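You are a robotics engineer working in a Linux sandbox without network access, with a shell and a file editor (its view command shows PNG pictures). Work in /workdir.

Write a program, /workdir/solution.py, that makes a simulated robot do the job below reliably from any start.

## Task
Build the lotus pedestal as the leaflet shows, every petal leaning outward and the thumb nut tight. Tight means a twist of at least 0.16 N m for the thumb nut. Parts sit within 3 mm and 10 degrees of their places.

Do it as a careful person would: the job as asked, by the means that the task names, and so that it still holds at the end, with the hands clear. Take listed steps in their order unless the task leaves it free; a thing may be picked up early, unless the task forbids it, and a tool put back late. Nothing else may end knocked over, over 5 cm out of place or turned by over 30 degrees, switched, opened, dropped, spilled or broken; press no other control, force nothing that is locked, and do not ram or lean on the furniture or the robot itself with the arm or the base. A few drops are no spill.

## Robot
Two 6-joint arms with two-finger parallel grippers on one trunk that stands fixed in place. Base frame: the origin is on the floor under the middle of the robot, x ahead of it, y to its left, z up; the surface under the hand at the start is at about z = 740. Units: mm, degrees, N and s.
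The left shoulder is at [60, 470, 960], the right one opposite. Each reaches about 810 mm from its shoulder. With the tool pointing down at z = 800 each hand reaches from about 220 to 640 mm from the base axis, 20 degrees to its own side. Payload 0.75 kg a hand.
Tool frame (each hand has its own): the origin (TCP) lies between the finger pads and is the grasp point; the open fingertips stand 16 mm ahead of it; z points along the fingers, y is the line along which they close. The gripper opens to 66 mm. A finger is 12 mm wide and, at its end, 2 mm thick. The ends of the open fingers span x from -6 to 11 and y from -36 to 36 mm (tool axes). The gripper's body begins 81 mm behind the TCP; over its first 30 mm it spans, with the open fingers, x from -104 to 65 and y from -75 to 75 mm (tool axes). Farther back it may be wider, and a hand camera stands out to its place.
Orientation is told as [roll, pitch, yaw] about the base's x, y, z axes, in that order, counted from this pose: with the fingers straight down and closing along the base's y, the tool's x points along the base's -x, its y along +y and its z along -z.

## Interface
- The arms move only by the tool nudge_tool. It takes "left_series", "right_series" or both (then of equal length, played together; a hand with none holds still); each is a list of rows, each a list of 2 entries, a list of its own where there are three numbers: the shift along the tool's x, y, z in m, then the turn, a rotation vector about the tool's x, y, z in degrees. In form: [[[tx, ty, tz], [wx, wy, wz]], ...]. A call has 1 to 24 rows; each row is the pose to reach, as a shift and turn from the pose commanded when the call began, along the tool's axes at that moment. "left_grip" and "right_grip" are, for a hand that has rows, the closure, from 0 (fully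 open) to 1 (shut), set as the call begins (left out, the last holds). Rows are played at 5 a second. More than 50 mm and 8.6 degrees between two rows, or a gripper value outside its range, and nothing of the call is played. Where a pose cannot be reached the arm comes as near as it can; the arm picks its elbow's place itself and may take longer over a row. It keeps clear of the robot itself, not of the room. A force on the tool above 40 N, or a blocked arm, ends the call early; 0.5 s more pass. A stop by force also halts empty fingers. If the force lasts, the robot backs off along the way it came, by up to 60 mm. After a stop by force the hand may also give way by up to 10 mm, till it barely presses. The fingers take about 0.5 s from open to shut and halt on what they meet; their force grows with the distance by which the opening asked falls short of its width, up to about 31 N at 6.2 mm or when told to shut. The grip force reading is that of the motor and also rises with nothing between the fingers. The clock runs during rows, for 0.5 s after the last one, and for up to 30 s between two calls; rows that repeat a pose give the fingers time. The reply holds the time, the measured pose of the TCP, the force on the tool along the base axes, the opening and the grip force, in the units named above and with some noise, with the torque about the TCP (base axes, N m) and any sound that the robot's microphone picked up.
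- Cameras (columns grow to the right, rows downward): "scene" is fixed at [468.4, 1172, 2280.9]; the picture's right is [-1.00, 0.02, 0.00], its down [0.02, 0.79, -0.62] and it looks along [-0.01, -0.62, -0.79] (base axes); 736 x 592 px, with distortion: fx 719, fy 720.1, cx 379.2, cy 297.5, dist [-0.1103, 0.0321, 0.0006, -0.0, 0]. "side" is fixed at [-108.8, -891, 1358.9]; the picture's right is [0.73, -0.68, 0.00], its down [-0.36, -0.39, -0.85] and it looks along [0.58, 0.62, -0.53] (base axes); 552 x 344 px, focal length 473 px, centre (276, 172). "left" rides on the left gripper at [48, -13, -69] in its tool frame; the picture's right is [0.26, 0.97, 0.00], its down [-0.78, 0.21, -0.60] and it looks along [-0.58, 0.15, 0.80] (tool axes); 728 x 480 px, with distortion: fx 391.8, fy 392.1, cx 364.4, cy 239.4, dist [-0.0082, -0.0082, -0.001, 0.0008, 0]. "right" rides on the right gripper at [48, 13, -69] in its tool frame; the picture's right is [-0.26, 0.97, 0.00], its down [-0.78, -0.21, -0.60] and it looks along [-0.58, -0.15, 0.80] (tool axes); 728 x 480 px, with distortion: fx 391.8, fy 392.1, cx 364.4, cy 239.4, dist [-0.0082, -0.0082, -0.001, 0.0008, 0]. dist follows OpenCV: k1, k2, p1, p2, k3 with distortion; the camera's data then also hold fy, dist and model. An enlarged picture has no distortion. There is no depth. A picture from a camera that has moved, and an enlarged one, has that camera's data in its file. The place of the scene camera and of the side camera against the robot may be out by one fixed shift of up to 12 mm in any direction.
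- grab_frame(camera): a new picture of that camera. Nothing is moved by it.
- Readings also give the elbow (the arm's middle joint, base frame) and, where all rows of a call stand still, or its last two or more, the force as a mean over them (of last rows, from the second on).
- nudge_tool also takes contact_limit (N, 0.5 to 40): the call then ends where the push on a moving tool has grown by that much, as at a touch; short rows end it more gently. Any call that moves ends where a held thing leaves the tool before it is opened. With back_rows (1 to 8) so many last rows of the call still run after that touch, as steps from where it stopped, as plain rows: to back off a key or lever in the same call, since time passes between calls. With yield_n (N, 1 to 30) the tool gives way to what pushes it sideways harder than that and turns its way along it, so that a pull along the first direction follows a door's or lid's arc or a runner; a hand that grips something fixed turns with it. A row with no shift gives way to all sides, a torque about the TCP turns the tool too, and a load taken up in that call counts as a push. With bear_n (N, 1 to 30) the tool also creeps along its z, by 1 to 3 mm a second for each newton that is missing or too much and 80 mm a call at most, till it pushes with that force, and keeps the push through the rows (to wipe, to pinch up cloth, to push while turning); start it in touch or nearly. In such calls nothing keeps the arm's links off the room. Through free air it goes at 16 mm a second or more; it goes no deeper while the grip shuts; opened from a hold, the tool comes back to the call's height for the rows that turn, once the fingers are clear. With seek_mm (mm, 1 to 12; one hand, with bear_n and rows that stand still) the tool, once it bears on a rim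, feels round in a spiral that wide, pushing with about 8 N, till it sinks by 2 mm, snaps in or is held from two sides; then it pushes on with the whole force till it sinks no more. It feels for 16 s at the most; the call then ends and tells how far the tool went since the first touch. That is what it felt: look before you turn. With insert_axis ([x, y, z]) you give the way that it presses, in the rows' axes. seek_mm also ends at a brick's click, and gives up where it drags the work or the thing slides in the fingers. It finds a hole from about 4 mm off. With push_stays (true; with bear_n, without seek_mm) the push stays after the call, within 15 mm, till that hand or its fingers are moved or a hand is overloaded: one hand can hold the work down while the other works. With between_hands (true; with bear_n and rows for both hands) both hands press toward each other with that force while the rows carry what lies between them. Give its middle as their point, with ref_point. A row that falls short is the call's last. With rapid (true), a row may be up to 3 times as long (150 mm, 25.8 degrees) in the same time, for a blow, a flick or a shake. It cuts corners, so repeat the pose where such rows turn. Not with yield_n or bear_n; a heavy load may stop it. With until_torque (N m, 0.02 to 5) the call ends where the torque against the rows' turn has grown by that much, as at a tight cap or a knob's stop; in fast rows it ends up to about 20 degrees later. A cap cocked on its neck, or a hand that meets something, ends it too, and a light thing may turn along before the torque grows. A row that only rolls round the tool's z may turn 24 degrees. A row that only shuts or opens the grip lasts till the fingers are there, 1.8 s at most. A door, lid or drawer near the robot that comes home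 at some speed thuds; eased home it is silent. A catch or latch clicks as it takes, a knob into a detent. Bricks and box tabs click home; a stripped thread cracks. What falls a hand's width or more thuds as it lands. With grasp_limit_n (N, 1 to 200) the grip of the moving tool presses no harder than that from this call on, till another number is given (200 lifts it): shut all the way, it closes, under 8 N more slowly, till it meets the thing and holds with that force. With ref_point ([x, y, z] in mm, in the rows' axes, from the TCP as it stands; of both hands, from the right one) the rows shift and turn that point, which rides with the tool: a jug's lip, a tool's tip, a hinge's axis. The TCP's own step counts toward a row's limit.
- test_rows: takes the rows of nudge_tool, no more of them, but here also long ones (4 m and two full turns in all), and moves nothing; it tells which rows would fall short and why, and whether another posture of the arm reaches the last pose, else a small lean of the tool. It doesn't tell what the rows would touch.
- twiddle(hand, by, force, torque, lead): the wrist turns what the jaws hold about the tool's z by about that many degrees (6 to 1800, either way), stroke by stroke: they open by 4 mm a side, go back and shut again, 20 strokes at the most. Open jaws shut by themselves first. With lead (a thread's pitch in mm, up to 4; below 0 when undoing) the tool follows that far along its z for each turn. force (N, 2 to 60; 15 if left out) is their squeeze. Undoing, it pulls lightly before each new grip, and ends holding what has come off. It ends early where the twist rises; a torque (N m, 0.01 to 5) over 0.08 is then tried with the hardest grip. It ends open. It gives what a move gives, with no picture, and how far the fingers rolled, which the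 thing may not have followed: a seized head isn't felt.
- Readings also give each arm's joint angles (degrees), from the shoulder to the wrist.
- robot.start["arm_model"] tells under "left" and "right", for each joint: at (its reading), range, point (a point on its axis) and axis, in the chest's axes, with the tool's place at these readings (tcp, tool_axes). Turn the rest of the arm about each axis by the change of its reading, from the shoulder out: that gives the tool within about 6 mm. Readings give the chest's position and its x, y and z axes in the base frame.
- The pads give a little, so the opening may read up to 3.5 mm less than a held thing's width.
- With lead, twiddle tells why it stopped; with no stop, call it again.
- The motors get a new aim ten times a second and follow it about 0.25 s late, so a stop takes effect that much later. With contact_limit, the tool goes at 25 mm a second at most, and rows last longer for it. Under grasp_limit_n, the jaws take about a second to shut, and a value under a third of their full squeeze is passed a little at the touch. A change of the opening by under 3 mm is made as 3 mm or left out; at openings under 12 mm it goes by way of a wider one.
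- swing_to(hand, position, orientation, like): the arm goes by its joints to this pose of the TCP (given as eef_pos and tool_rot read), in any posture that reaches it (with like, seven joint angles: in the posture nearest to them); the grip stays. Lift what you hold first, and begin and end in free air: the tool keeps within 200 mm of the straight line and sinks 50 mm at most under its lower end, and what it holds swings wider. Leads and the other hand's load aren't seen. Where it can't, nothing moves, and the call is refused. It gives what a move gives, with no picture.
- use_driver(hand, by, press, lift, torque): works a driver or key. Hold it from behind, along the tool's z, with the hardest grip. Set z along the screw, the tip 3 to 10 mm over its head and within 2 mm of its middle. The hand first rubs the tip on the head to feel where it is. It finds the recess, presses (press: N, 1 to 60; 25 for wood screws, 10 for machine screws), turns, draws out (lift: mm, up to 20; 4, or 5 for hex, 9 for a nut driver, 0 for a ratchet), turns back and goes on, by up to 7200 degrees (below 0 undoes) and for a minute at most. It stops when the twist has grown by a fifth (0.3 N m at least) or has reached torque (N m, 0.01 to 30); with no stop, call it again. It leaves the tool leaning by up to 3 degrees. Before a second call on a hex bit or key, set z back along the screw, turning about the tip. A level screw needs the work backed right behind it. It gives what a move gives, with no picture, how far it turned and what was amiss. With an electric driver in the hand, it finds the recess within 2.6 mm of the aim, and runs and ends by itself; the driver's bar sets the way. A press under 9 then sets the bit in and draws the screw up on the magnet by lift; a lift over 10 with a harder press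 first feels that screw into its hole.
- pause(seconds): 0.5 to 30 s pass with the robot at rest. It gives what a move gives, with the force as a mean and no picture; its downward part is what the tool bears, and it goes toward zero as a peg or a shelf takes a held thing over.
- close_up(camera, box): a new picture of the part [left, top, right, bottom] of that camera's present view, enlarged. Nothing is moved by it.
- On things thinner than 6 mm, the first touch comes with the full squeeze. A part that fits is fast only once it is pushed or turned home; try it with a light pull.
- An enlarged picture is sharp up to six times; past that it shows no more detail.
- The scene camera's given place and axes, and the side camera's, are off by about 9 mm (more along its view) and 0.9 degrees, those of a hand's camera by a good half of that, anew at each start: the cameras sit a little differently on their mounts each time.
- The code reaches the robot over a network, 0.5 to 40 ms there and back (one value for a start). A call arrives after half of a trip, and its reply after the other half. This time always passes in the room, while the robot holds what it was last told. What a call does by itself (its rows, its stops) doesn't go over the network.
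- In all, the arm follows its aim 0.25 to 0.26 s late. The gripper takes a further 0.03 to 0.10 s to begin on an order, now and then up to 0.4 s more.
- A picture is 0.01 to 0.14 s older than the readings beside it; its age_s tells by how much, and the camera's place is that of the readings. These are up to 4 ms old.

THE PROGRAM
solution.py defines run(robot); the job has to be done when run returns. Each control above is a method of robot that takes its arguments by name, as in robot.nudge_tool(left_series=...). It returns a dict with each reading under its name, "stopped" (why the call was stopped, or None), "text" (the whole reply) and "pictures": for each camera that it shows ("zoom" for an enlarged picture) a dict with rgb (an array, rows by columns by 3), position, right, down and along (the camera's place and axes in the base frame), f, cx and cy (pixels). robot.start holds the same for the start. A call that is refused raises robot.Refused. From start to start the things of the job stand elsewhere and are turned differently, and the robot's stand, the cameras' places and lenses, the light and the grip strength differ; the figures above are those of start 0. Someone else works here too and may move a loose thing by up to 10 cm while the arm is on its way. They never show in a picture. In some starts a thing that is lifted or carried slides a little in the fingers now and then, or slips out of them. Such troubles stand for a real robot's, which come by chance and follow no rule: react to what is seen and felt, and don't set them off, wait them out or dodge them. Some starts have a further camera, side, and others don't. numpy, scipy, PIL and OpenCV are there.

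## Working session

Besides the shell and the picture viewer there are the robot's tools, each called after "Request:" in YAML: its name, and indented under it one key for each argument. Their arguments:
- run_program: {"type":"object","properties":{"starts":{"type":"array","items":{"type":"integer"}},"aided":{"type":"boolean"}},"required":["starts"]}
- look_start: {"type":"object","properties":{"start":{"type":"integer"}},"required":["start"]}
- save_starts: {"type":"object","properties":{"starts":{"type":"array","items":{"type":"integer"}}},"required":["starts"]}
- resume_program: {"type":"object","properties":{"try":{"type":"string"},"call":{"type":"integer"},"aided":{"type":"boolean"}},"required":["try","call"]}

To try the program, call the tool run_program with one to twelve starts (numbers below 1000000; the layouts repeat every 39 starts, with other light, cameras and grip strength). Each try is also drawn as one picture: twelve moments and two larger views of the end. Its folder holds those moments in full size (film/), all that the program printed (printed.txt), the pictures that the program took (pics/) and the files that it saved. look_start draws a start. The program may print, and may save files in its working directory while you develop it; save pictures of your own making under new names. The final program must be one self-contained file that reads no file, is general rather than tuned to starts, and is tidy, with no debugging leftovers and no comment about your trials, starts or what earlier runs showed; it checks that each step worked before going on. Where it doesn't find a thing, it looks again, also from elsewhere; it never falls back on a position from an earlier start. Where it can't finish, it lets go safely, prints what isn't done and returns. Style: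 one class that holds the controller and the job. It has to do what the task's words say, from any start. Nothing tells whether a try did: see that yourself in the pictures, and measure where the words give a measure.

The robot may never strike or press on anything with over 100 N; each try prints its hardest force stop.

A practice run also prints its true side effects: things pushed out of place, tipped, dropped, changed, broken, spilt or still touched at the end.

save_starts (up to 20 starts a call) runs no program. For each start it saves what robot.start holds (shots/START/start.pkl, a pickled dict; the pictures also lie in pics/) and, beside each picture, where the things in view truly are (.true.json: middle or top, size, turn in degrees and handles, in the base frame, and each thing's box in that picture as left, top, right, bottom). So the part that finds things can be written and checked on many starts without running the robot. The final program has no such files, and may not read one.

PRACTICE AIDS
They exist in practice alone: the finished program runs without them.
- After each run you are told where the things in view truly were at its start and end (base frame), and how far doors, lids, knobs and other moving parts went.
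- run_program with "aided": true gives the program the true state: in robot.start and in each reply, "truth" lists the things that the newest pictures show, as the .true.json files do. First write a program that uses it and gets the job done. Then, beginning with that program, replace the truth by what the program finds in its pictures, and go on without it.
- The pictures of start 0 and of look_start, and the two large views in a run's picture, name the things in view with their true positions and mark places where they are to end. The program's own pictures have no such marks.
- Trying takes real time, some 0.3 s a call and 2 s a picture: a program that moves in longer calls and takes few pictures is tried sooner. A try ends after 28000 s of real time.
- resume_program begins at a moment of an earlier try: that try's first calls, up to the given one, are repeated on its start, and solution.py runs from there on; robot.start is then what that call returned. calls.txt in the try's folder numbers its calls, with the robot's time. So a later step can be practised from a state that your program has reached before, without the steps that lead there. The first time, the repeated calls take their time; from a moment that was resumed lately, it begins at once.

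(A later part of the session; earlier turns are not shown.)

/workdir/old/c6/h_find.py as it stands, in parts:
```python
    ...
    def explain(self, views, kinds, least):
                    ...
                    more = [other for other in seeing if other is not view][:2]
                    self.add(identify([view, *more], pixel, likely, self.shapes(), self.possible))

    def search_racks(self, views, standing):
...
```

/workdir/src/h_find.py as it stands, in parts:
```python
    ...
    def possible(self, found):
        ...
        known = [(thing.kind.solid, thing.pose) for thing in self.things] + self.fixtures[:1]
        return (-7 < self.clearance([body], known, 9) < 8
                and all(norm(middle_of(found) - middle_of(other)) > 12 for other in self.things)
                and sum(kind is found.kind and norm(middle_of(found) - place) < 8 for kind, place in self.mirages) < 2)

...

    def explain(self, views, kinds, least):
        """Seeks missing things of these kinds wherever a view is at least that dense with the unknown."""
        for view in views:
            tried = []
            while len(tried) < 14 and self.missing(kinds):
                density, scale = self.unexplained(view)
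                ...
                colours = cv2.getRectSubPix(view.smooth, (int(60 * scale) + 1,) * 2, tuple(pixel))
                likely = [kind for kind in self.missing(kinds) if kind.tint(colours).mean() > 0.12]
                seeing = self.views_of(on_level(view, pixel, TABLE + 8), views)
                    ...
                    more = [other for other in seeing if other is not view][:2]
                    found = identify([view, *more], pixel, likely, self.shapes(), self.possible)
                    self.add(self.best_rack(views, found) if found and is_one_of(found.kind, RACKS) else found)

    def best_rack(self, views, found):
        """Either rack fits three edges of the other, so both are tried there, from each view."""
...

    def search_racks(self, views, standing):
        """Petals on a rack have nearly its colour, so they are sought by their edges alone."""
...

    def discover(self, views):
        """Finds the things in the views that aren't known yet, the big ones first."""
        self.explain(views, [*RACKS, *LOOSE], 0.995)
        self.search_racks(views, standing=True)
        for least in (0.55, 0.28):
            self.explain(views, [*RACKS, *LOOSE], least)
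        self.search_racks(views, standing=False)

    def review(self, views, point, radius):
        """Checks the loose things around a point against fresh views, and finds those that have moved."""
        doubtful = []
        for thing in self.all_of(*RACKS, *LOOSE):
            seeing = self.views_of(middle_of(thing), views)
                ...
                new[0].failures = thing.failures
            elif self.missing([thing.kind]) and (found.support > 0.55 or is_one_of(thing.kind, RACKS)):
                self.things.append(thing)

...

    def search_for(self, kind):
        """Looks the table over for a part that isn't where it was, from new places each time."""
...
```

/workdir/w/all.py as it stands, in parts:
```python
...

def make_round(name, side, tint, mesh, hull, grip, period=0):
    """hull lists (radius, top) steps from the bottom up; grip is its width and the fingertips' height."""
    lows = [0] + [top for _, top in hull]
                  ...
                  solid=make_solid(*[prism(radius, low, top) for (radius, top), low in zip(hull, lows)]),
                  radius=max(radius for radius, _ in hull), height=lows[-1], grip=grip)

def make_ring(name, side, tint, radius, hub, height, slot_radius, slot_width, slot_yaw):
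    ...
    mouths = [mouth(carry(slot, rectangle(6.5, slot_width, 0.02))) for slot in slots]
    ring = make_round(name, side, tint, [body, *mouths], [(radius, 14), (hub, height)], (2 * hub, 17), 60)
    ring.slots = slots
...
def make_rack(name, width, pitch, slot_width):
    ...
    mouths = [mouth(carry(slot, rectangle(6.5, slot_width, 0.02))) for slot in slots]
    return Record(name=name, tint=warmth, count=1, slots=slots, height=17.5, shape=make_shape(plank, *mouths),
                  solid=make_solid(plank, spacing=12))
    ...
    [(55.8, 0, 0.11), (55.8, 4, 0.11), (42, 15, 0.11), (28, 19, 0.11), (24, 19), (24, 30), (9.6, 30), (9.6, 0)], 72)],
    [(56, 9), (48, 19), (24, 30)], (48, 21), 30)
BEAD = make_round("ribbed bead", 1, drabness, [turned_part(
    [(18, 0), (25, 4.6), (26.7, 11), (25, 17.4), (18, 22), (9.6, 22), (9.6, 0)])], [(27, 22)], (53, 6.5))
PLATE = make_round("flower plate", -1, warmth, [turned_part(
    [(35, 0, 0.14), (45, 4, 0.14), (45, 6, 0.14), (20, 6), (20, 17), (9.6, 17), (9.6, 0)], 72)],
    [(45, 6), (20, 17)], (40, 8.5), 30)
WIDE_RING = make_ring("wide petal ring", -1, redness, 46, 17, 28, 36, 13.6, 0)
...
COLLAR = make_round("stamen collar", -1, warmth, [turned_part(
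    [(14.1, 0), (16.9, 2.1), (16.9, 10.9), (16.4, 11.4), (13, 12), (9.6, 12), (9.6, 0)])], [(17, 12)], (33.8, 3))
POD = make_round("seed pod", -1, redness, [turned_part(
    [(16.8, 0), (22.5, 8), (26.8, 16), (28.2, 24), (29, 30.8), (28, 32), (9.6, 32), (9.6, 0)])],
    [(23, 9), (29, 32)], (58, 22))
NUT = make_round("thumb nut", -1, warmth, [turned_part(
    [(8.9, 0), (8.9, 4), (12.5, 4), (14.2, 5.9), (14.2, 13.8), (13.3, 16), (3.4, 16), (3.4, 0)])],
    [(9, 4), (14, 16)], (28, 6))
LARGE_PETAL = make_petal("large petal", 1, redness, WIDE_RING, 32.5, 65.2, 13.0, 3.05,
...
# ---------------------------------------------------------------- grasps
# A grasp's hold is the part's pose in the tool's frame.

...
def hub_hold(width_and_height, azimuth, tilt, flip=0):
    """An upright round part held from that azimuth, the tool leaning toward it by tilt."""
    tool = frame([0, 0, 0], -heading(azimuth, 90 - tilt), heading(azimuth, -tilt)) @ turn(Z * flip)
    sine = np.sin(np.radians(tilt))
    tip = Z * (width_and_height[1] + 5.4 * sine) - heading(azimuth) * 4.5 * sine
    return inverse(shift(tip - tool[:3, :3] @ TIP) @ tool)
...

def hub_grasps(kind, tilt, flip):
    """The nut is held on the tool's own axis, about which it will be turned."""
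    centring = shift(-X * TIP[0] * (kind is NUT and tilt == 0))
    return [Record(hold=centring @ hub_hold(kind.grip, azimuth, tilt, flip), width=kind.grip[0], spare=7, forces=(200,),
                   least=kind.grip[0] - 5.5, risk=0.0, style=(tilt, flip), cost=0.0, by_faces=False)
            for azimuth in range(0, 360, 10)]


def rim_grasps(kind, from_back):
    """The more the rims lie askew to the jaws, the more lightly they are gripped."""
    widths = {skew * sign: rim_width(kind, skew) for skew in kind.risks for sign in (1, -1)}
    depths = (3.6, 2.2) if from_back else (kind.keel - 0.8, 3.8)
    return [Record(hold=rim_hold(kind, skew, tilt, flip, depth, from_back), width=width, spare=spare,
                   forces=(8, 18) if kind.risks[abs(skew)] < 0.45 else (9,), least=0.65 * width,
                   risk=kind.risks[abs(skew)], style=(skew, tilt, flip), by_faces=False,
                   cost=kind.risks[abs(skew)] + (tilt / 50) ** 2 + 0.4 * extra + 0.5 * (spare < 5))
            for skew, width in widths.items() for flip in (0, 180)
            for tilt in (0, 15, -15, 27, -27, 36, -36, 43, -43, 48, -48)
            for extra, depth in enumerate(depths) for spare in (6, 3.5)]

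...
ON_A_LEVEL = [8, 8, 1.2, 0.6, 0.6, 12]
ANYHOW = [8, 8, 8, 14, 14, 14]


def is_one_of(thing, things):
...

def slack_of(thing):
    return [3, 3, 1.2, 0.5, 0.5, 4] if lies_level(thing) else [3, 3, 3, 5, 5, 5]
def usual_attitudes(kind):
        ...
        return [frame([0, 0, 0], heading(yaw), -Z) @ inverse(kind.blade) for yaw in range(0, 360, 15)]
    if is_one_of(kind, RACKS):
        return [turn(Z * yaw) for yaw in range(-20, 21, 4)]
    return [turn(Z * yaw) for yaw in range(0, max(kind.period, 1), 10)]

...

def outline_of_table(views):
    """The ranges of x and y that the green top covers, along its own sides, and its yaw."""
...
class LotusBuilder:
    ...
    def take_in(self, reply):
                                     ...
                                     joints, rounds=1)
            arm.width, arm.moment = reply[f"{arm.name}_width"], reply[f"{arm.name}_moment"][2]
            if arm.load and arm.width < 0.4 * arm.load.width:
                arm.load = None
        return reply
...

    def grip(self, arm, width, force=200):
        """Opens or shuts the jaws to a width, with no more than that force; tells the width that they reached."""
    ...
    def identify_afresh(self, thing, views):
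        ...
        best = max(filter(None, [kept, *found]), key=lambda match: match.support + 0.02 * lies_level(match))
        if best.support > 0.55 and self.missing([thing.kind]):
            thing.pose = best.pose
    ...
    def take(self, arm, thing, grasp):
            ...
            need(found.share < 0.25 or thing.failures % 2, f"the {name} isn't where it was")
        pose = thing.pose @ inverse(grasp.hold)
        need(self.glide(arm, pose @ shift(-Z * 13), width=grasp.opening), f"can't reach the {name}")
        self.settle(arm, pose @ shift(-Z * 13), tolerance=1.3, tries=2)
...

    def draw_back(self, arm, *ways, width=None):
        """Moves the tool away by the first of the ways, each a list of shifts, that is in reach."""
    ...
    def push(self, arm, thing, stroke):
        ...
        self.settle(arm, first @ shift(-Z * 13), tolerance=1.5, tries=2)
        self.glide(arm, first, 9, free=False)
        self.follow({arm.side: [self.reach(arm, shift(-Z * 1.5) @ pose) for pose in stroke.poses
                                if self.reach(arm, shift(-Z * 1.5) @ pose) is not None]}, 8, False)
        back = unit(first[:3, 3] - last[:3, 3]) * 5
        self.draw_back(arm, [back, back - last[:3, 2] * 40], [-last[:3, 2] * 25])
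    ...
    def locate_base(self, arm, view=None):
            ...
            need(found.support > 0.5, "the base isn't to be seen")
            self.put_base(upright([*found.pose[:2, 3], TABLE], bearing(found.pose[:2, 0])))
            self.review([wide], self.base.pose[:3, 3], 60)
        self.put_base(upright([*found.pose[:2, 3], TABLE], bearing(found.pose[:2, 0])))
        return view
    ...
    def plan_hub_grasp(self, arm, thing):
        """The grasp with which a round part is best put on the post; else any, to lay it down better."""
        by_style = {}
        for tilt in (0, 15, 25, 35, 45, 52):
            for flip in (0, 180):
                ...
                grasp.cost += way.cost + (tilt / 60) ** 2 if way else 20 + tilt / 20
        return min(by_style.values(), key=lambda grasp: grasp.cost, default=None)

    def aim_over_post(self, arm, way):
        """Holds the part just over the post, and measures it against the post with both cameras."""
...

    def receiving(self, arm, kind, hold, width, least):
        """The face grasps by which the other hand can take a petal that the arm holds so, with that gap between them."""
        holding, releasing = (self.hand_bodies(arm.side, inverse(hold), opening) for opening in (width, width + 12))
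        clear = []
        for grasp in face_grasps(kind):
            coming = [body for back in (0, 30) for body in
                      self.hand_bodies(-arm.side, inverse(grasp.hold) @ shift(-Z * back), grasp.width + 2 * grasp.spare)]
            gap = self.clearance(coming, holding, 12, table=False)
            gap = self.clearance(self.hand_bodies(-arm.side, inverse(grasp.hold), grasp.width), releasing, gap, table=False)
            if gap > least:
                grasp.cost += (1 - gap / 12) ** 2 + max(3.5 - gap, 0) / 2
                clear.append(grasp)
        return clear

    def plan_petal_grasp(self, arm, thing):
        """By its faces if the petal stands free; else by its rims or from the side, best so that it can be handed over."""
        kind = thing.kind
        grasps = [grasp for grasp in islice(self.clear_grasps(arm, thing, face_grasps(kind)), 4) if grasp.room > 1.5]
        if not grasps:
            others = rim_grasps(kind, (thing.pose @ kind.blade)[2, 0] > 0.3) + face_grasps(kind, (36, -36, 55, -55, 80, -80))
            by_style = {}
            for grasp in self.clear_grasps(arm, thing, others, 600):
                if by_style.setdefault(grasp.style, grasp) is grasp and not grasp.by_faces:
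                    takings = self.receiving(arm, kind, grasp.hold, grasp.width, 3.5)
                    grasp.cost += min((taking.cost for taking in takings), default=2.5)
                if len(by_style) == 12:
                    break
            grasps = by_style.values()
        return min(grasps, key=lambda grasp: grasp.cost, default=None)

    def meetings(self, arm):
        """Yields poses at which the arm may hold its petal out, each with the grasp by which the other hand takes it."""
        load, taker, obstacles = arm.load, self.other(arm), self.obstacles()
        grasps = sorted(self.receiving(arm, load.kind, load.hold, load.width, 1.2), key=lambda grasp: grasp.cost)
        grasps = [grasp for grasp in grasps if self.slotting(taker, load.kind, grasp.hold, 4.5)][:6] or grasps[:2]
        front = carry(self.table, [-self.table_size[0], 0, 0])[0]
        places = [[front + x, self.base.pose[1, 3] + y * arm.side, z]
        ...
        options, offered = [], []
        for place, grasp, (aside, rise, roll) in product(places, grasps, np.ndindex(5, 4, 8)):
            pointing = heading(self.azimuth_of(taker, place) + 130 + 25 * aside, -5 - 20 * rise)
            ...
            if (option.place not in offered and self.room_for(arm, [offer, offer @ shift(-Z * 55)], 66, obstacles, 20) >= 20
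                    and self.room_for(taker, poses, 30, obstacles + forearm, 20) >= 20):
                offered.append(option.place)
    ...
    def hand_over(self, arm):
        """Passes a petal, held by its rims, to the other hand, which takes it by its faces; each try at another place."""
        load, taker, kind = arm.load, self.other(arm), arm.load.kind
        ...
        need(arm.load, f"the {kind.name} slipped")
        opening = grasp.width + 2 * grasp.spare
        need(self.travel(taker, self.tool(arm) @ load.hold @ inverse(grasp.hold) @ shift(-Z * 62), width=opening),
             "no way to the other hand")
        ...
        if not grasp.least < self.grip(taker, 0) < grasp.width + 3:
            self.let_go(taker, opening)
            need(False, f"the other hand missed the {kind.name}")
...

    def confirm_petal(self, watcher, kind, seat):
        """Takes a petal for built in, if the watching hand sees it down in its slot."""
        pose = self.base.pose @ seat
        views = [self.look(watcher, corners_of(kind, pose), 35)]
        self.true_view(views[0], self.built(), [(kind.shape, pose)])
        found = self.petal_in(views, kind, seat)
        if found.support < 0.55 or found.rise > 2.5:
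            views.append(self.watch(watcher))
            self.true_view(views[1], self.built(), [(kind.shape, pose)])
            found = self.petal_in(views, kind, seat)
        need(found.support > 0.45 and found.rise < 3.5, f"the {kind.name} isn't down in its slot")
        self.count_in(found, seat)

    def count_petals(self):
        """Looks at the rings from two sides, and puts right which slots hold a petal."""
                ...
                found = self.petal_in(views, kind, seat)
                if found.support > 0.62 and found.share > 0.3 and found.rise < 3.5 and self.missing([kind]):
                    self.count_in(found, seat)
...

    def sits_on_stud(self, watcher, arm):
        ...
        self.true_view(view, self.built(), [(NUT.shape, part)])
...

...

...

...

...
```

```bash
cd /workdir; sed -i 's/by_faces/final/g' src/*.py w/tail.py w/dev.py; cat > /tmp/ed1.py <<'E'
exec(open('/workdir/w/sub.py').read())
C,D,F,H,I,J,K,L,M=[f'/workdir/src/{n}.py' for n in 'c_parts d_vision f_control h_find i_handle j_stack k_petal l_nut m_job'.split()]
# parts: a band by which a part is gripped from its underside
sub(C,'''def make_round(name, side, tint, mesh, hull, grip, period=0):
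    """hull lists (radius, top) steps from the bottom up; grip is its width and the fingertips' height."""''',
'''def make_round(name, side, tint, mesh, hull, grip, band, period=0):
    """hull lists (radius, top) steps from the bottom up.

    grip is its width and the fingertips' height from above. band is the same from below, and how far off its
    axis: a part too wide for the jaws is taken by its wall.
    """''')
sub(C,"height=lows[-1], grip=grip)","height=lows[-1], grip=grip, band=band)")
sub(C,'''    ring = make_round(name, side, tint, [body, *mouths], [(radius, 14), (hub, height)], (2 * hub, 17), 60)''',
'''    band = (2 * radius, 12, 0) if radius < 32 else (radius - 6, 6.5, radius / 2 + 3)
    ring = make_round(name, side, tint, [body, *mouths], [(radius, 14), (hub, height)], (2 * hub, 17), band, 60)''')
sub(C,"(48, 21), 30)","(48, 21), (47, 5, 31), 30)")
sub(C,"[(27, 22)], (53, 6.5))","[(27, 22)],\n    (53, 6.5), (53, 15.5, 0))")
sub(C,"(40, 8.5), 30)","(40, 8.5), (36, 6, 25.5), 30)")
sub(C,"(9.6, 12), (9.6, 0)])], [(17, 12)], (33.8, 3))","(9.6, 12), (9.6, 0)])], [(17, 12)],\n    (33.8, 3), (33.8, 9, 0))")
sub(C,"(58, 22))","(58, 22), (58, 29.5, 0))")
sub(C,"(28, 6))","(28, 6), (28, 11.5, 0))")
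sub(C,'''    """An upright round part held from that azimuth, the tool leaning toward it by tilt."""''',
'''    """A round part held from that azimuth, the tool leaning toward it by tilt; beyond 90 degrees, from below."""''')
sub(C,"tip = Z * (width_and_height[1] + 5.4 * sine) -","tip = Z * (width_and_height[1] + 5.4 * sine * np.sign(90 - tilt)) -")
between_marks(C,"def hub_grasps(","def rim_grasps(",'''def hub_grasps(kind, tilt, flip):
    """The nut is held on the tool's own axis, about which it will be turned."""
    centring = shift(-X * TIP[0] * (kind is NUT and tilt == 0))
    return [Record(hold=centring @ hub_hold(kind.grip, azimuth, tilt, flip), width=kind.grip[0], spare=7, forces=(200,),
                   least=kind.grip[0] - 5.5, risk=0.0, style=(tilt, flip), cost=0.0, final=True)
            for azimuth in range(0, 360, 10)]


def upturned_grasps(kind):
    """For a round part that lies upside down."""
    width, _, aside = kind.band
    return [Record(hold=shift(Y * aside * sign) @ hub_hold(kind.band, azimuth, tilt, flip), width=width,
                   spare=4 if aside else 7, forces=(200,), least=width - 12, risk=0.0, style=(tilt, flip),
                   cost=(180 - tilt) / 40, final=False)
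            for tilt in (180, 160, 140)[:1 if aside else 3] for flip in (0, 180) for sign in (1, -1)[:2 if aside else 1]
            for azimuth in range(0, 360, 30)]


''')
sub(C,"# A grasp's hold is the part's pose in the tool's frame.","# A grasp's hold is the part's pose in the tool's frame. Only in a final grasp can a part be built in.")
open(C,'a').write('''

def final_grasps(kind):
    if is_one_of(kind, PETALS):
        return face_grasps(kind)
    return [grasp for tilt in (0, 25) for flip in (0, 180) for grasp in hub_grasps(kind, tilt, flip)[::3]]
''')
sub(C,'''slots=slots, height=17.5, shape''','''slots=slots, size=(124, width), height=17.5, shape''')
sub(D,'''def slack_of(thing):''','''def stands(thing):
    """Whether a thing is a petal that stands in a rack."""
    return is_one_of(thing.kind, PETALS) and angle_between(thing.pose[:3, 2], Z) < 15 and thing.pose[2, 3] > TABLE + 12


def slack_of(thing):''')
sub(D,'''    if is_one_of(kind, RACKS):
        return [turn(Z * yaw) for yaw in range(-20, 21, 4)]
''','')
sub(D,'''    if is_one_of(kind, RACKS):
        return []
''','')
sub(D,'''def outline_of_table(views):''','''def footprint(size, yaw):
    """A rectangle of that size, turned by yaw, on a square of map cells."""
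    steps = np.arange(-30, 31) * CELL
    local = np.dstack(np.meshgrid(steps, steps, indexing="ij")) @ about_z(yaw)[:2, :2]
    return np.clip((np.array(size) / 2 - np.abs(local)).min(2) / CELL + 0.5, 0, 1) * CELL ** 2


def outline_of_table(views):''')
sub(D,"ANYHOW = [8, 8, 8, 14, 14, 14]\n","ANYHOW = [8, 8, 8, 14, 14, 14]\nCELL = 4.0\n")
sub(F,'''            arm.width, arm.moment = reply[f"{arm.name}_width"], reply[f"{arm.name}_moment"][2]
''','''            arm.width, arm.moment = reply[f"{arm.name}_width"], reply[f"{arm.name}_moment"][2]
            arm.bearing = reply[f"{arm.name}_ft_force"][2]
''')
sub(F,'''    def grip(self, arm, width, force=200):''','''    def touch_down(self, arm, pose):
        """Glides to a pose low over the table; tells by how much it had to be raised for the fingertips not to bear on it."""
        self.glide(arm, pose, 9, free=False)
        if arm.bearing < 9:
            return 0.0
        rise = np.clip(self.tool(arm)[2, 3] + 0.3 - pose[2, 3], 0, 4)
        self.glide(arm, shift(Z * rise) @ pose, 9, free=False)
        return rise

    def grip(self, arm, width, force=200):''')
# finding
sub(H,'''        return (-7 < self.clearance([body], known, 9) < 8
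''','''        return (-7 < min(self.clearance([body], [other], 9) for other in [body[:0], *known][1:]) < 8
''')
sub(H,'''        return (-7 < min(self.clearance([body], [other], 9) for other in [body[:0], *known][1:]) < 8
''','''        return (-7 < min(self.clearance([body], []), *(gap_between(body, other, 9) for other in known)) < 8
''')
sub(H,'''                    found = identify([view, *more], pixel, likely, self.shapes(), self.possible)
                    self.add(self.best_rack(views, found) if found and is_one_of(found.kind, RACKS) else found)
''','''                    self.add(identify([view, *more], pixel, likely, self.shapes(), self.possible))
''')
between_marks(H,"    def best_rack(","    def search_racks(",'''    def cover_map(self, views):
        """Cells on the table, and for each: 1 if the views show it covered, -1 if bare, 0 if they don't show it.

        What is known to stand there, racks aside, counts as hiding a cell.
        """
        steps = [np.arange(4, size - 4, CELL) for size in self.table_size]
        cells = np.dstack(np.meshgrid(steps[0] - self.table_size[0], steps[1] - self.table_size[1] / 2, 8, indexing="ij"))
        cells = carry(self.table, cells)
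        screens, sums, counts = self.shapes(self.all_of(*RACKS)), 0.0, 0
        for view in views:
            pixels = project(view, cells)
            seen = inside(view, pixels) & (np.linalg.norm(cells - view.pose[:3, 3], axis=2) < 2.2 * (view.pose[2, 3] - TABLE))
            seen[seen] = ~hidden(view, cells[seen], view.covers + screens)
            green = greenness(cv2.remap(view.smooth, pixels.astype(np.float32), None, cv2.INTER_LINEAR))
            sums, counts = sums + seen * (1 - 2 * green), counts + seen
        return cells, sums / np.maximum(counts, 1)

    def track_racks(self, views):
        """Finds each rack where it covers most of what isn't bare, and fits it there by its edges."""
        cells, cover = self.cover_map(views)
        for kind in RACKS:
            rack = next(iter(self.all_of(kind)), None)
            room = cover.copy()
            for thing in self.all_of(LEAFLET, *[other for other in RACKS if other is not kind]):
                room[distances(thing.kind.solid, thing.pose, cells.reshape(-1, 3) - 5 * Z).reshape(room.shape) < 0] = -1
            last = rack.pose if rack else self.table
            yaws = bearing((inverse(self.table) @ last)[:2, 0]) + np.arange(-24, 25, 3)
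            way = np.linalg.norm((cells - last[:3, 3])[..., :2], axis=2) * bool(rack)
            areas = np.array([cv2.filter2D(room + 1, -1, footprint(kind.size, yaw), borderType=cv2.BORDER_CONSTANT)
                              - np.prod(kind.size) - 15 * (way + abs(yaw - yaws[8])) - 1e6 * (way > 130) for yaw in yaws])
            best = np.unravel_index(areas.argmax(), areas.shape)
            pose = upright([*cells[best[1:]][:2], TABLE], yaws[best[0]] + bearing(self.table[:2, 0]))
            if rack:
                under = distances(kind.solid, last, cells.reshape(-1, 3)).reshape(room.shape) < -4
                bare = np.maximum(-cover[under], 0).sum() * CELL ** 2
                pose = pose if areas[best] - areas[8].flat[way.argmin()] > 1500 else last
            seeing = sorted(views, key=lambda view: -edge_points(view, kind.shape, pose).share)[:3]
            found = fit_across(seeing, kind, pose, ON_A_LEVEL, self.shapes([rack]), 5 if pose is last else 12)
            fitted = found.support > 0.6 and found.share > 0.25
            if rack and (fitted or bare > 900):
                rack.pose = found.pose if fitted else pose
            elif not rack and areas[best] > 0.5 * np.prod(kind.size):
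                self.add(found if fitted else Record(kind=kind, pose=pose))

''')
sub(H,'''        self.explain(views, [*RACKS, *LOOSE], 0.995)
        self.search_racks(views, standing=True)
        for least in (0.55, 0.28):
            self.explain(views, [*RACKS, *LOOSE], least)
''','''        self.search_racks(views, standing=True)
        for least in (0.995, 0.55, 0.28):
            self.explain(views, least)
''')
sub(H,'''    def explain(self, views, kinds, least):
        """Seeks missing things of these kinds wherever''','''    def explain(self, views, least):
        """Seeks missing parts wherever''')
sub(H,"while len(tried) < 14 and self.missing(kinds):","while len(tried) < 14 and self.missing(LOOSE):")
sub(H,"for kind in self.missing(kinds) if kind.tint","for kind in self.missing(LOOSE) if kind.tint")
sub(H,'''        doubtful = []
        for thing in self.all_of(*RACKS, *LOOSE):''','''        self.track_racks(views)
        doubtful = []
        for thing in self.all_of(*LOOSE):''')
sub(H,"and (found.support > 0.55 or is_one_of(thing.kind, RACKS)):","and found.support > 0.55:")
between_marks(H,"    def search_for(",None,'') if False else None
s=open(H).read(); s=s[:s.index("    def search_for(")]+'''    def look_over(self):
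        """Checks all that lies on the table, from new places each time."""
        self.searches += 1
        views = [view for arm in self.arms.values() for view in self.survey(arm, 45 * np.sin(2.4 * self.searches))]
        self.review(views, self.base.pose[:3, 3], 1000)

    def search_for(self, kind):
        self.look_over()
        need(len(self.all_of(kind)) > len(self.built(kind)), f"no {kind.name} is to be seen")

'''; open(H,'w').write(s)
sub(M,'''        self.map_room(views)
''','''        self.map_room(views)
        self.track_racks(views)
''')
sub(J,'''            self.put_base(upright([*found.pose[:2, 3], TABLE], bearing(found.pose[:2, 0])))
            self.review([wide], self.base.pose[:3, 3], 60)
''','')
E
python3 /tmp/ed1.py; cat w/sub.py; grep -n "def about_z" -A4 src/a_geom.py; tail -12 src/h_find.py | head -3; grep -n "RACKS" src/*.py | cut -c1-150
```

```text
def sub(f,a,b):
    f='/workdir/'+f; s=open(f).read(); assert s.count(a)==1,(f,a,s.count(a)); open(f,'w').write(s.replace(a,b))
def between_marks(f,a,b,new):
    """replace from the start of a up to (not including) b"""
    f='/workdir/'+f; s=open(f).read(); assert s.count(a)==1,(f,a,s.count(a)); i=s.index(a); j=s.index(b,i+1) if b else len(s); open(f,'w').write(s[:i]+new+s[j:])
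            if any(self.travel(arm, pose, width=None if arm.load else 66) for pose in poses):
                views.append(self.look(arm))
        return views
src/c_parts.py:122:RACKS = [make_rack("large rack", 194, 81, 13.6), make_rack("small rack", 156, 62, 11.6)]
src/d_vision.py:226:    if is_one_of(kind, RACKS):
src/d_vision.py:236:    if is_one_of(kind, RACKS):
src/h_find.py:48:        racks = self.all_of(*RACKS)
src/h_find.py:74:                    self.add(self.best_rack(views, found) if found and is_one_of(found.kind, RACKS) else found)
src/h_find.py:80:                   for kind in self.missing(RACKS) for attitude in usual_attitudes(kind)]
src/h_find.py:86:        for rack in self.all_of(*RACKS):
src/h_find.py:103:        self.explain(views, [*RACKS, *LOOSE], 0.995)
src/h_find.py:106:            self.explain(views, [*RACKS, *LOOSE], least)
src/h_find.py:112:        for thing in self.all_of(*RACKS, *LOOSE):
src/h_find.py:128:            elif self.missing([thing.kind]) and (found.support > 0.55 or is_one_of(thing.kind, RACKS)):
src/i_handle.py:164:        level = TABLE + (corners[:, 2].min() > TABLE + 13) * RACKS[0].height
src/i_handle.py:166:        lower = [other for other in self.all_of(*RACKS) if level > TABLE]
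src/i_handle.py:169:        high = room_map(self.obstacles(spare=self.all_of(*RACKS) + loose), origin, (70, 130, 190))Traceback (most recent call last):
  File "/tmp/ed1.py", line 4, in <module>
    sub(C,'''def make_round(name, side, tint, mesh, hull, grip, period=0):
    ~~~^^^^^^^^^^^^^^^^^^^^^^^^^^^^^^^^^^^^^^^^^^^^^^^^^^^^^^^^^^^^^^^^^^^
        """hull lists (radius, top) steps from the bottom up; grip is its width and the fingertips' height."""''',
        ^^^^^^^^^^^^^^^^^^^^^^^^^^^^^^^^^^^^^^^^^^^^^^^^^^^^^^^^^^^^^^^^^^^^^^^^^^^^^^^^^^^^^^^^^^^^^^^^^^^^^^^^^^
    ...<4 lines>...
        axis: a part too wide for the jaws is taken by its wall.
        ^^^^^^^^^^^^^^^^^^^^^^^^^^^^^^^^^^^^^^^^^^^^^^^^^^^^^^^^
        """''')
        ^^^^^^^
  File "<string>", line 2, in sub
FileNotFoundError: [Errno 2] No such file or directory: '/workdir//workdir/src/c_parts.py'
```

```bash
cd /workdir; sed -i "s#f'/workdir/src/{n}.py'#f'src/{n}.py'#" /tmp/ed1.py; python3 /tmp/ed1.py; cat > /tmp/ed2.py <<'E'
exec(open('/workdir/w/sub.py').read())
C,D,F,H,I,J,K,L,M=[f'src/{n}.py' for n in 'c_parts d_vision f_control h_find i_handle j_stack k_petal l_nut m_job'.split()]
sub(I,'''        if best.support > 0.55 and self.missing([thing.kind]):''','''        if best.support > 0.55 and (self.missing([thing.kind]) or best.support > 0.75 and self.possible(best)):''')
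between_marks(I,"        pose = thing.pose @ inverse(grasp.hold)\n        need(self.glide(","    def draw_back(",'''        pose = (upright(thing.pose[:3, 3], bearing(thing.pose[:2, 0])) if stands(thing) else thing.pose) @ inverse(grasp.hold)
        need(self.glide(arm, pose @ shift(-Z * 13), width=grasp.opening), f"can't reach the {name}")
        self.settle(arm, pose @ shift(-Z * 13), tolerance=1.3, tries=2)
        pose = shift(Z * self.touch_down(arm, pose)) @ pose
        self.settle(arm, pose, tolerance=1.2, tries=1)
        if not all(grasp.least < self.grip(arm, 0, force) < grasp.width + 3 for force in grasp.forces):
            self.let_go(arm, grasp.opening)
            need(False, f"the grip on the {name} failed")
        self.forget(thing)
        arm.load = Record(kind=kind, hold=grasp.hold, width=arm.width, final=grasp.final, tries=0)
        if stands(thing):
            self.unplug(arm, thing, grasp)
        self.draw_back(arm, [Z * 16, Z * 50], [Z * 16, Z * 25 - pose[:3, 2] * 40], [-pose[:3, 2] * 50])
        need(arm.load, f"the {name} slipped")
        if not (grasp.final and is_one_of(kind, PETALS)):
            self.measure_load(arm, [self.look(arm, corners_of(kind, self.tool(arm) @ arm.load.hold))], [3, 3, 3, 6, 6, 6])

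    def unplug(self, arm, petal, grasp):
        """Draws a gripped petal out of its slot. If it jams there and lifts the rack, it is put back."""
        rack = min(self.all_of(*RACKS), key=lambda rack: norm(middle_of(rack) - middle_of(petal)), default=None)
        start = self.tool(arm)
        if rack and self.draw_back(arm, [Z * 8, Z * 20]):
            view, held = self.look(arm), [(petal.kind.shape, self.tool(arm) @ grasp.hold)]
            slot, rise = shift(petal.pose[:3, 3]), shift(Z * (self.tool(arm) - start)[2, 3])
            axis = unit(cross(Z, middle_of(rack) - petal.pose[:3, 3]))
            poses = [rack.pose] + [rise @ slot @ turn(axis * sag) @ inverse(slot) @ rack.pose for sag in (0, 4, 8, 12)]
            resting, *hanging = [fit_across([view], rack.kind, pose, [3, 3, 1.5, 1.5, 1.5, 3], self.shapes([rack]) + held)
                                 for pose in poses]
            if max(found.support for found in hanging) > max(resting.support + 0.1, 0.45):
                self.glide(arm, start, 6, free=False)
                self.let_go(arm, grasp.opening)
                self.things.append(petal)
                need(False, f"the {petal.kind.name} jams in its rack")

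''')
sub(I,'''        self.glide(arm, first, 9, free=False)
        self.follow({arm.side: [self.reach(arm, shift(-Z * 1.5) @ pose) for pose in stroke.poses
                                if self.reach(arm, shift(-Z * 1.5) @ pose) is not None]}, 8, False)
''','''        lowered = shift(Z * (self.touch_down(arm, first) or -1.5))
        route = [self.reach(arm, lowered @ pose) for pose in stroke.poses]
        self.follow({arm.side: [joints for joints in route if joints is not None]}, 8, False)
''')
sub(J,'''        """The grasp with which a round part is best put on the post; else any, to lay it down better."""
        by_style = {}
''','''        """The grasp with which a round part is best put on the post; else any, to lay it down better or to turn it over."""
        by_style = {}
''')
sub(J,'''        return min(by_style.values(), key=lambda grasp: grasp.cost, default=None)

    def aim_over_post''','''        if not by_style and thing.pose[2, 2] < 0.3:
            return self.plan_passing(arm, thing, upturned_grasps(thing.kind))
        return min(by_style.values(), key=lambda grasp: grasp.cost, default=None)

    def aim_over_post''')
between_marks(K,"    def receiving(","    def meetings(",'''    def receiving(self, arm, kind, hold, width, least):
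        """The final grasps by which the other hand can take a part that the arm holds so, with that gap between them."""
        holding, releasing = (self.hand_bodies(arm.side, inverse(hold), min(opening, 66)) for opening in (width, width + 12))
        clear = []
        for grasp in final_grasps(kind):
            grasp.opening = min(grasp.width + 2 * grasp.spare, 66)
            coming = [body for back in (0, 30) for body in
                      self.hand_bodies(-arm.side, inverse(grasp.hold) @ shift(-Z * back), grasp.opening)]
            gap = self.clearance(coming, holding, 12, table=False)
            gap = self.clearance(self.hand_bodies(-arm.side, inverse(grasp.hold), grasp.width), releasing, gap, table=False)
            if gap > least:
                grasp.cost += (1 - gap / 12) ** 2 + max(3.5 - gap, 0) / 2
                clear.append(grasp)
        return clear

    def plan_passing(self, arm, thing, grasps):
        """The best of these grasps of a thing, with the ease of handing it over counted in; or None."""
        by_style = {}
        for grasp in self.clear_grasps(arm, thing, grasps, 600):
            if by_style.setdefault(grasp.style, grasp) is grasp and not grasp.final:
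                takings = self.receiving(arm, thing.kind, grasp.hold, grasp.width, 3.5)
                grasp.cost += min((taking.cost for taking in takings), default=2.5)
            if len(by_style) == 12:
                break
        return min(by_style.values(), key=lambda grasp: grasp.cost, default=None)

    def plan_petal_grasp(self, arm, thing):
        """By its faces if the petal stands free; else by its rims or from the side."""
        kind = thing.kind
        grasps = [grasp for grasp in islice(self.clear_grasps(arm, thing, face_grasps(kind)), 4) if grasp.room > 1.5]
        if grasps:
            return min(grasps, key=lambda grasp: grasp.cost)
        return self.plan_passing(arm, thing, rim_grasps(kind, (thing.pose @ kind.blade)[2, 0] > 0.3)
                                 + face_grasps(kind, (36, -36, 55, -55, 80, -80)))

''')
sub(K,'''        """Yields poses at which the arm may hold its petal out,''','''        """Yields poses at which the arm may hold its load out,''')
sub(K,'''        grasps = [grasp for grasp in grasps if self.slotting(taker, load.kind, grasp.hold, 4.5)][:6] or grasps[:2]
''','''        if is_one_of(load.kind, PETALS):
            grasps = [grasp for grasp in grasps if self.slotting(taker, load.kind, grasp.hold, 4.5)] or grasps[:2]
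''')
sub(K,"product(places, grasps, np.ndindex(5, 4, 8))","product(places, grasps[:6], np.ndindex(5, 4, 8))")
sub(K,"self.room_for(taker, poses, 30, obstacles + forearm, 20)","self.room_for(taker, poses, option.grasp.opening, obstacles + forearm, 20)")
sub(K,'''        """Passes a petal, held by its rims, to the other hand, which takes it by its faces; each try at another place."""''',
'''        """Passes a part to the other hand, which takes it in a final grasp; each try at another place."""''')
sub(K,'''        opening = grasp.width + 2 * grasp.spare
        need(self.travel(taker, self.tool(arm) @ load.hold @ inverse(grasp.hold) @ shift(-Z * 62), width=opening),''',
'''        need(self.travel(taker, self.tool(arm) @ load.hold @ inverse(grasp.hold) @ shift(-Z * 62), width=grasp.opening),''')
sub(K,"            self.let_go(taker, opening)","            self.let_go(taker, grasp.opening)")
between_marks(K,"    def confirm_petal(","    def count_petals(",'''    def confirm_petal(self, watcher, kind, seat):
        """Takes a petal for built in, if the watching hand or a new count finds it down in its slot."""
        pose, before = self.base.pose @ seat, len(self.built(kind))
        view = self.look(watcher, corners_of(kind, pose), 35)
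        self.true_view(view, self.built(), [(kind.shape, pose)])
        found = self.petal_in([view], kind, seat)
        if found.support > 0.55 and found.rise < 2.5:
            return self.count_in(found, seat)
        self.count_petals()
        need(len(self.built(kind)) > before, f"the {kind.name} isn't down in its slot")

''')
sub(K,"and found.rise < 3.5 and self.missing([kind]):","and found.rise < 3.5:")
between_marks(L,"    def sits_on_stud(","    def wrist(",'''    def sits_on_stud(self, watcher, arm):
        """Whether both hands see the held nut upright and well down on the stud."""
        part = self.tool(arm) @ need(arm.load, "the thumb nut slipped").hold
        top = carry(self.base.pose, np.vstack([circle(45, 120, 6), circle(15, POST_TOP + 15, 6)]))
        views = [self.look(arm, top), self.look(watcher, top)]
        for view in views:
            self.true_view(view, self.built(), [(NUT.shape, part)])
        self.measure_load(arm, views, [2, 2, 3, 5, 5, 5])
        seat = inverse(self.base.pose) @ self.tool(arm) @ arm.load.hold
        return seat[2, 3] < POST_TOP - 6 and norm(seat[:2, 3]) < 3 and angle_between(seat[:3, 2], Z) < 9

''')
sub(M,'''            elif is_one_of(kind, PETALS):
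                (self.insert if arm.load.final else self.hand_over)(arm)
            else:
                (self.set_on_stud if kind is NUT else self.put_on_post)(arm)
''','''            elif not arm.load.final:
                self.hand_over(arm)
            else:
                (self.insert if is_one_of(kind, PETALS) else self.set_on_stud if kind is NUT else self.put_on_post)(arm)
''')
sub(M,'''                standing = angle_between(thing.pose[:3, 2], Z) < 15 and thing.pose[2, 3] > TABLE + 14
                self.face_slot_to(arm if standing else self.other(arm), kind)
''','''                self.face_slot_to(arm if stands(thing) else self.other(arm), kind)
''')
sub(M,'''        try:
            thing = self.inspect(arm, thing)
''','''        try:
            if thing.failures % 7 == 6:
                self.look_over()
            thing = self.inspect(arm, thing)
''')
E
python3 /tmp/ed2.py; python3 w/lint.py; cat > /tmp/tr.py <<'E'
exec(open('/workdir/w/dev.py').read())
for d in sys.argv[1:]:
    vs=runviews('/workdir/runs/'+d,'survey')[:14]; first=[v for v in vs if v.V['before']['table'] is None]
    b=offline(d,view=first[-1].n,after=True); old={t.kind.name:t.pose for t in b.all_of(*RACKS)}
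    b.things=b.all_of(BASE,LEAFLET); t0=time.time(); b.track_racks(first)
    print(d,len(first),f'{time.time()-t0:.1f}s',[(t.kind.name,t.pose[:3,3].round(1).tolist(),round(bearing(t.pose[:2,0]),1),round(norm((t.pose-old[t.kind.name])[:3,3]),1) if t.kind.name in old else None) for t in b.all_of(*RACKS)])
E
python3 /tmp/tr.py 028_start{1,7,8,10,13,18,19,20,22,23,24,25} 2>&1 | tail -20
```

```text
undefined []
unused ['LotusBuilder']
self? set() unused methods {'build'}
unused locals lay_down ['extra']
long 9 lines 2671
028_start1 14 0.5s [('large rack', [615.9, 352.6, 739.4], -0.2, 0.5), ('small rack', [609.9, -307.3, 738.8], 3.2, 0.7)]
028_start7 14 0.4s [('large rack', [547.8, 354.3, 741.4], 4.2, 1.3), ('small rack', [562.7, -334.2, 738.1], 1.2, 0.7)]
028_start8 14 0.4s [('large rack', [607.4, 405.7, 739.8], -0.5, 1.4), ('small rack', [585.9, -263.5, 740.2], 1.7, 0.1)]
028_start10 14 0.4s [('large rack', [619.9, 300.0, 738.0], -1.1, 670.6), ('small rack', [613.4, -389.3, 740.0], -0.5, 0.1)]
028_start13 14 0.5s [('large rack', [605.3, 373.8, 740.3], -11.8, 0.1), ('small rack', [622.6, -328.6, 741.1], -0.2, 0.0)]
028_start18 14 0.4s [('large rack', [574.3, 400.0, 740.2], -0.3, 0.3), ('small rack', [565.9, -287.1, 740.4], -1.4, 0.6)]
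028_start19 14 0.3s [('large rack', [631.2, 414.9, 740.3], 4.6, 0.1), ('small rack', [613.4, -282.5, 740.4], -0.1, 0.3)]
028_start20 14 0.3s [('large rack', [571.8, 246.7, 739.3], -1.2, 0.0), ('small rack', [560.9, -443.9, 740.3], -1.3, 0.6)]
028_start22 14 0.3s [('large rack', [549.8, 308.7, 738.8], 1.0, 0.6), ('small rack', [571.8, -380.1, 739.9], 0.4, 0.2)]
028_start23 14 0.3s [('large rack', [553.9, 297.7, 740.3], -0.1, 0.9), ('small rack', [561.3, -388.1, 740.4], -0.6, 0.3)]
028_start24 14 0.3s [('large rack', [570.9, 300.8, 740.6], -0.4, 0.0), ('small rack', [564.7, -388.4, 739.9], -0.5, 0.4)]
028_start25 14 0.3s [('large rack', [562.8, 368.9, 739.4], 1.2, 0.3), ('small rack', [578.6, -322.2, 738.5], 2.1, 2.5)]
```

```bash
cd /workdir && ls && wc -l src/*.py && python3 w/lint.py && ls runs | tail -20 && cat w/x9.py && cat w/build.sh
```

```text
__pycache__
old
pics
runs
shots
solution.py
src
start0
w
   131 src/a_geom.py
   139 src/b_mesh.py
   252 src/c_parts.py
   329 src/d_vision.py
    80 src/d_zpush.py
    76 src/e_arm.py
   380 src/f_control.py
    86 src/g_calib.py
   200 src/h_find.py
   253 src/i_handle.py
   254 src/j_stack.py
   239 src/k_petal.py
   134 src/l_nut.py
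   118 src/m_job.py
  2671 total
undefined []
unused ['LotusBuilder']
self? set() unused methods {'build'}
unused locals lay_down ['extra']
long 9 lines 2671
027_start16
027_start2
027_start21
027_start26
027_start3
027_start33
027_start7
027_start9
028_start1
028_start10
028_start13
028_start18
028_start19
028_start20
028_start22
028_start23
028_start24
028_start25
028_start7
028_start8
TIME_LIMIT=2400
_roll=LotusBuilder.roll
def roll(self,arm,place,angle,*a,**k):
    ok=_roll(self,arm,place,angle,*a,**k)
    note('roll',angle,ok,'q6',arm.read[5],'M',arm.moment,'w',arm.width,'err',self.tool(arm)[:3,3]-place,'yaw',bearing(self.base.pose[:2,0]))
    return ok
LotusBuilder.roll=roll
def experiment(b):
    b.build(); CHECK[SPY.n]=world(b)
#!/bin/bash
# build.sh experiment.py
cd /workdir; cat src/[a-z]_*.py w/tail.py $1 > solution.py; python3 -m py_compile solution.py
```

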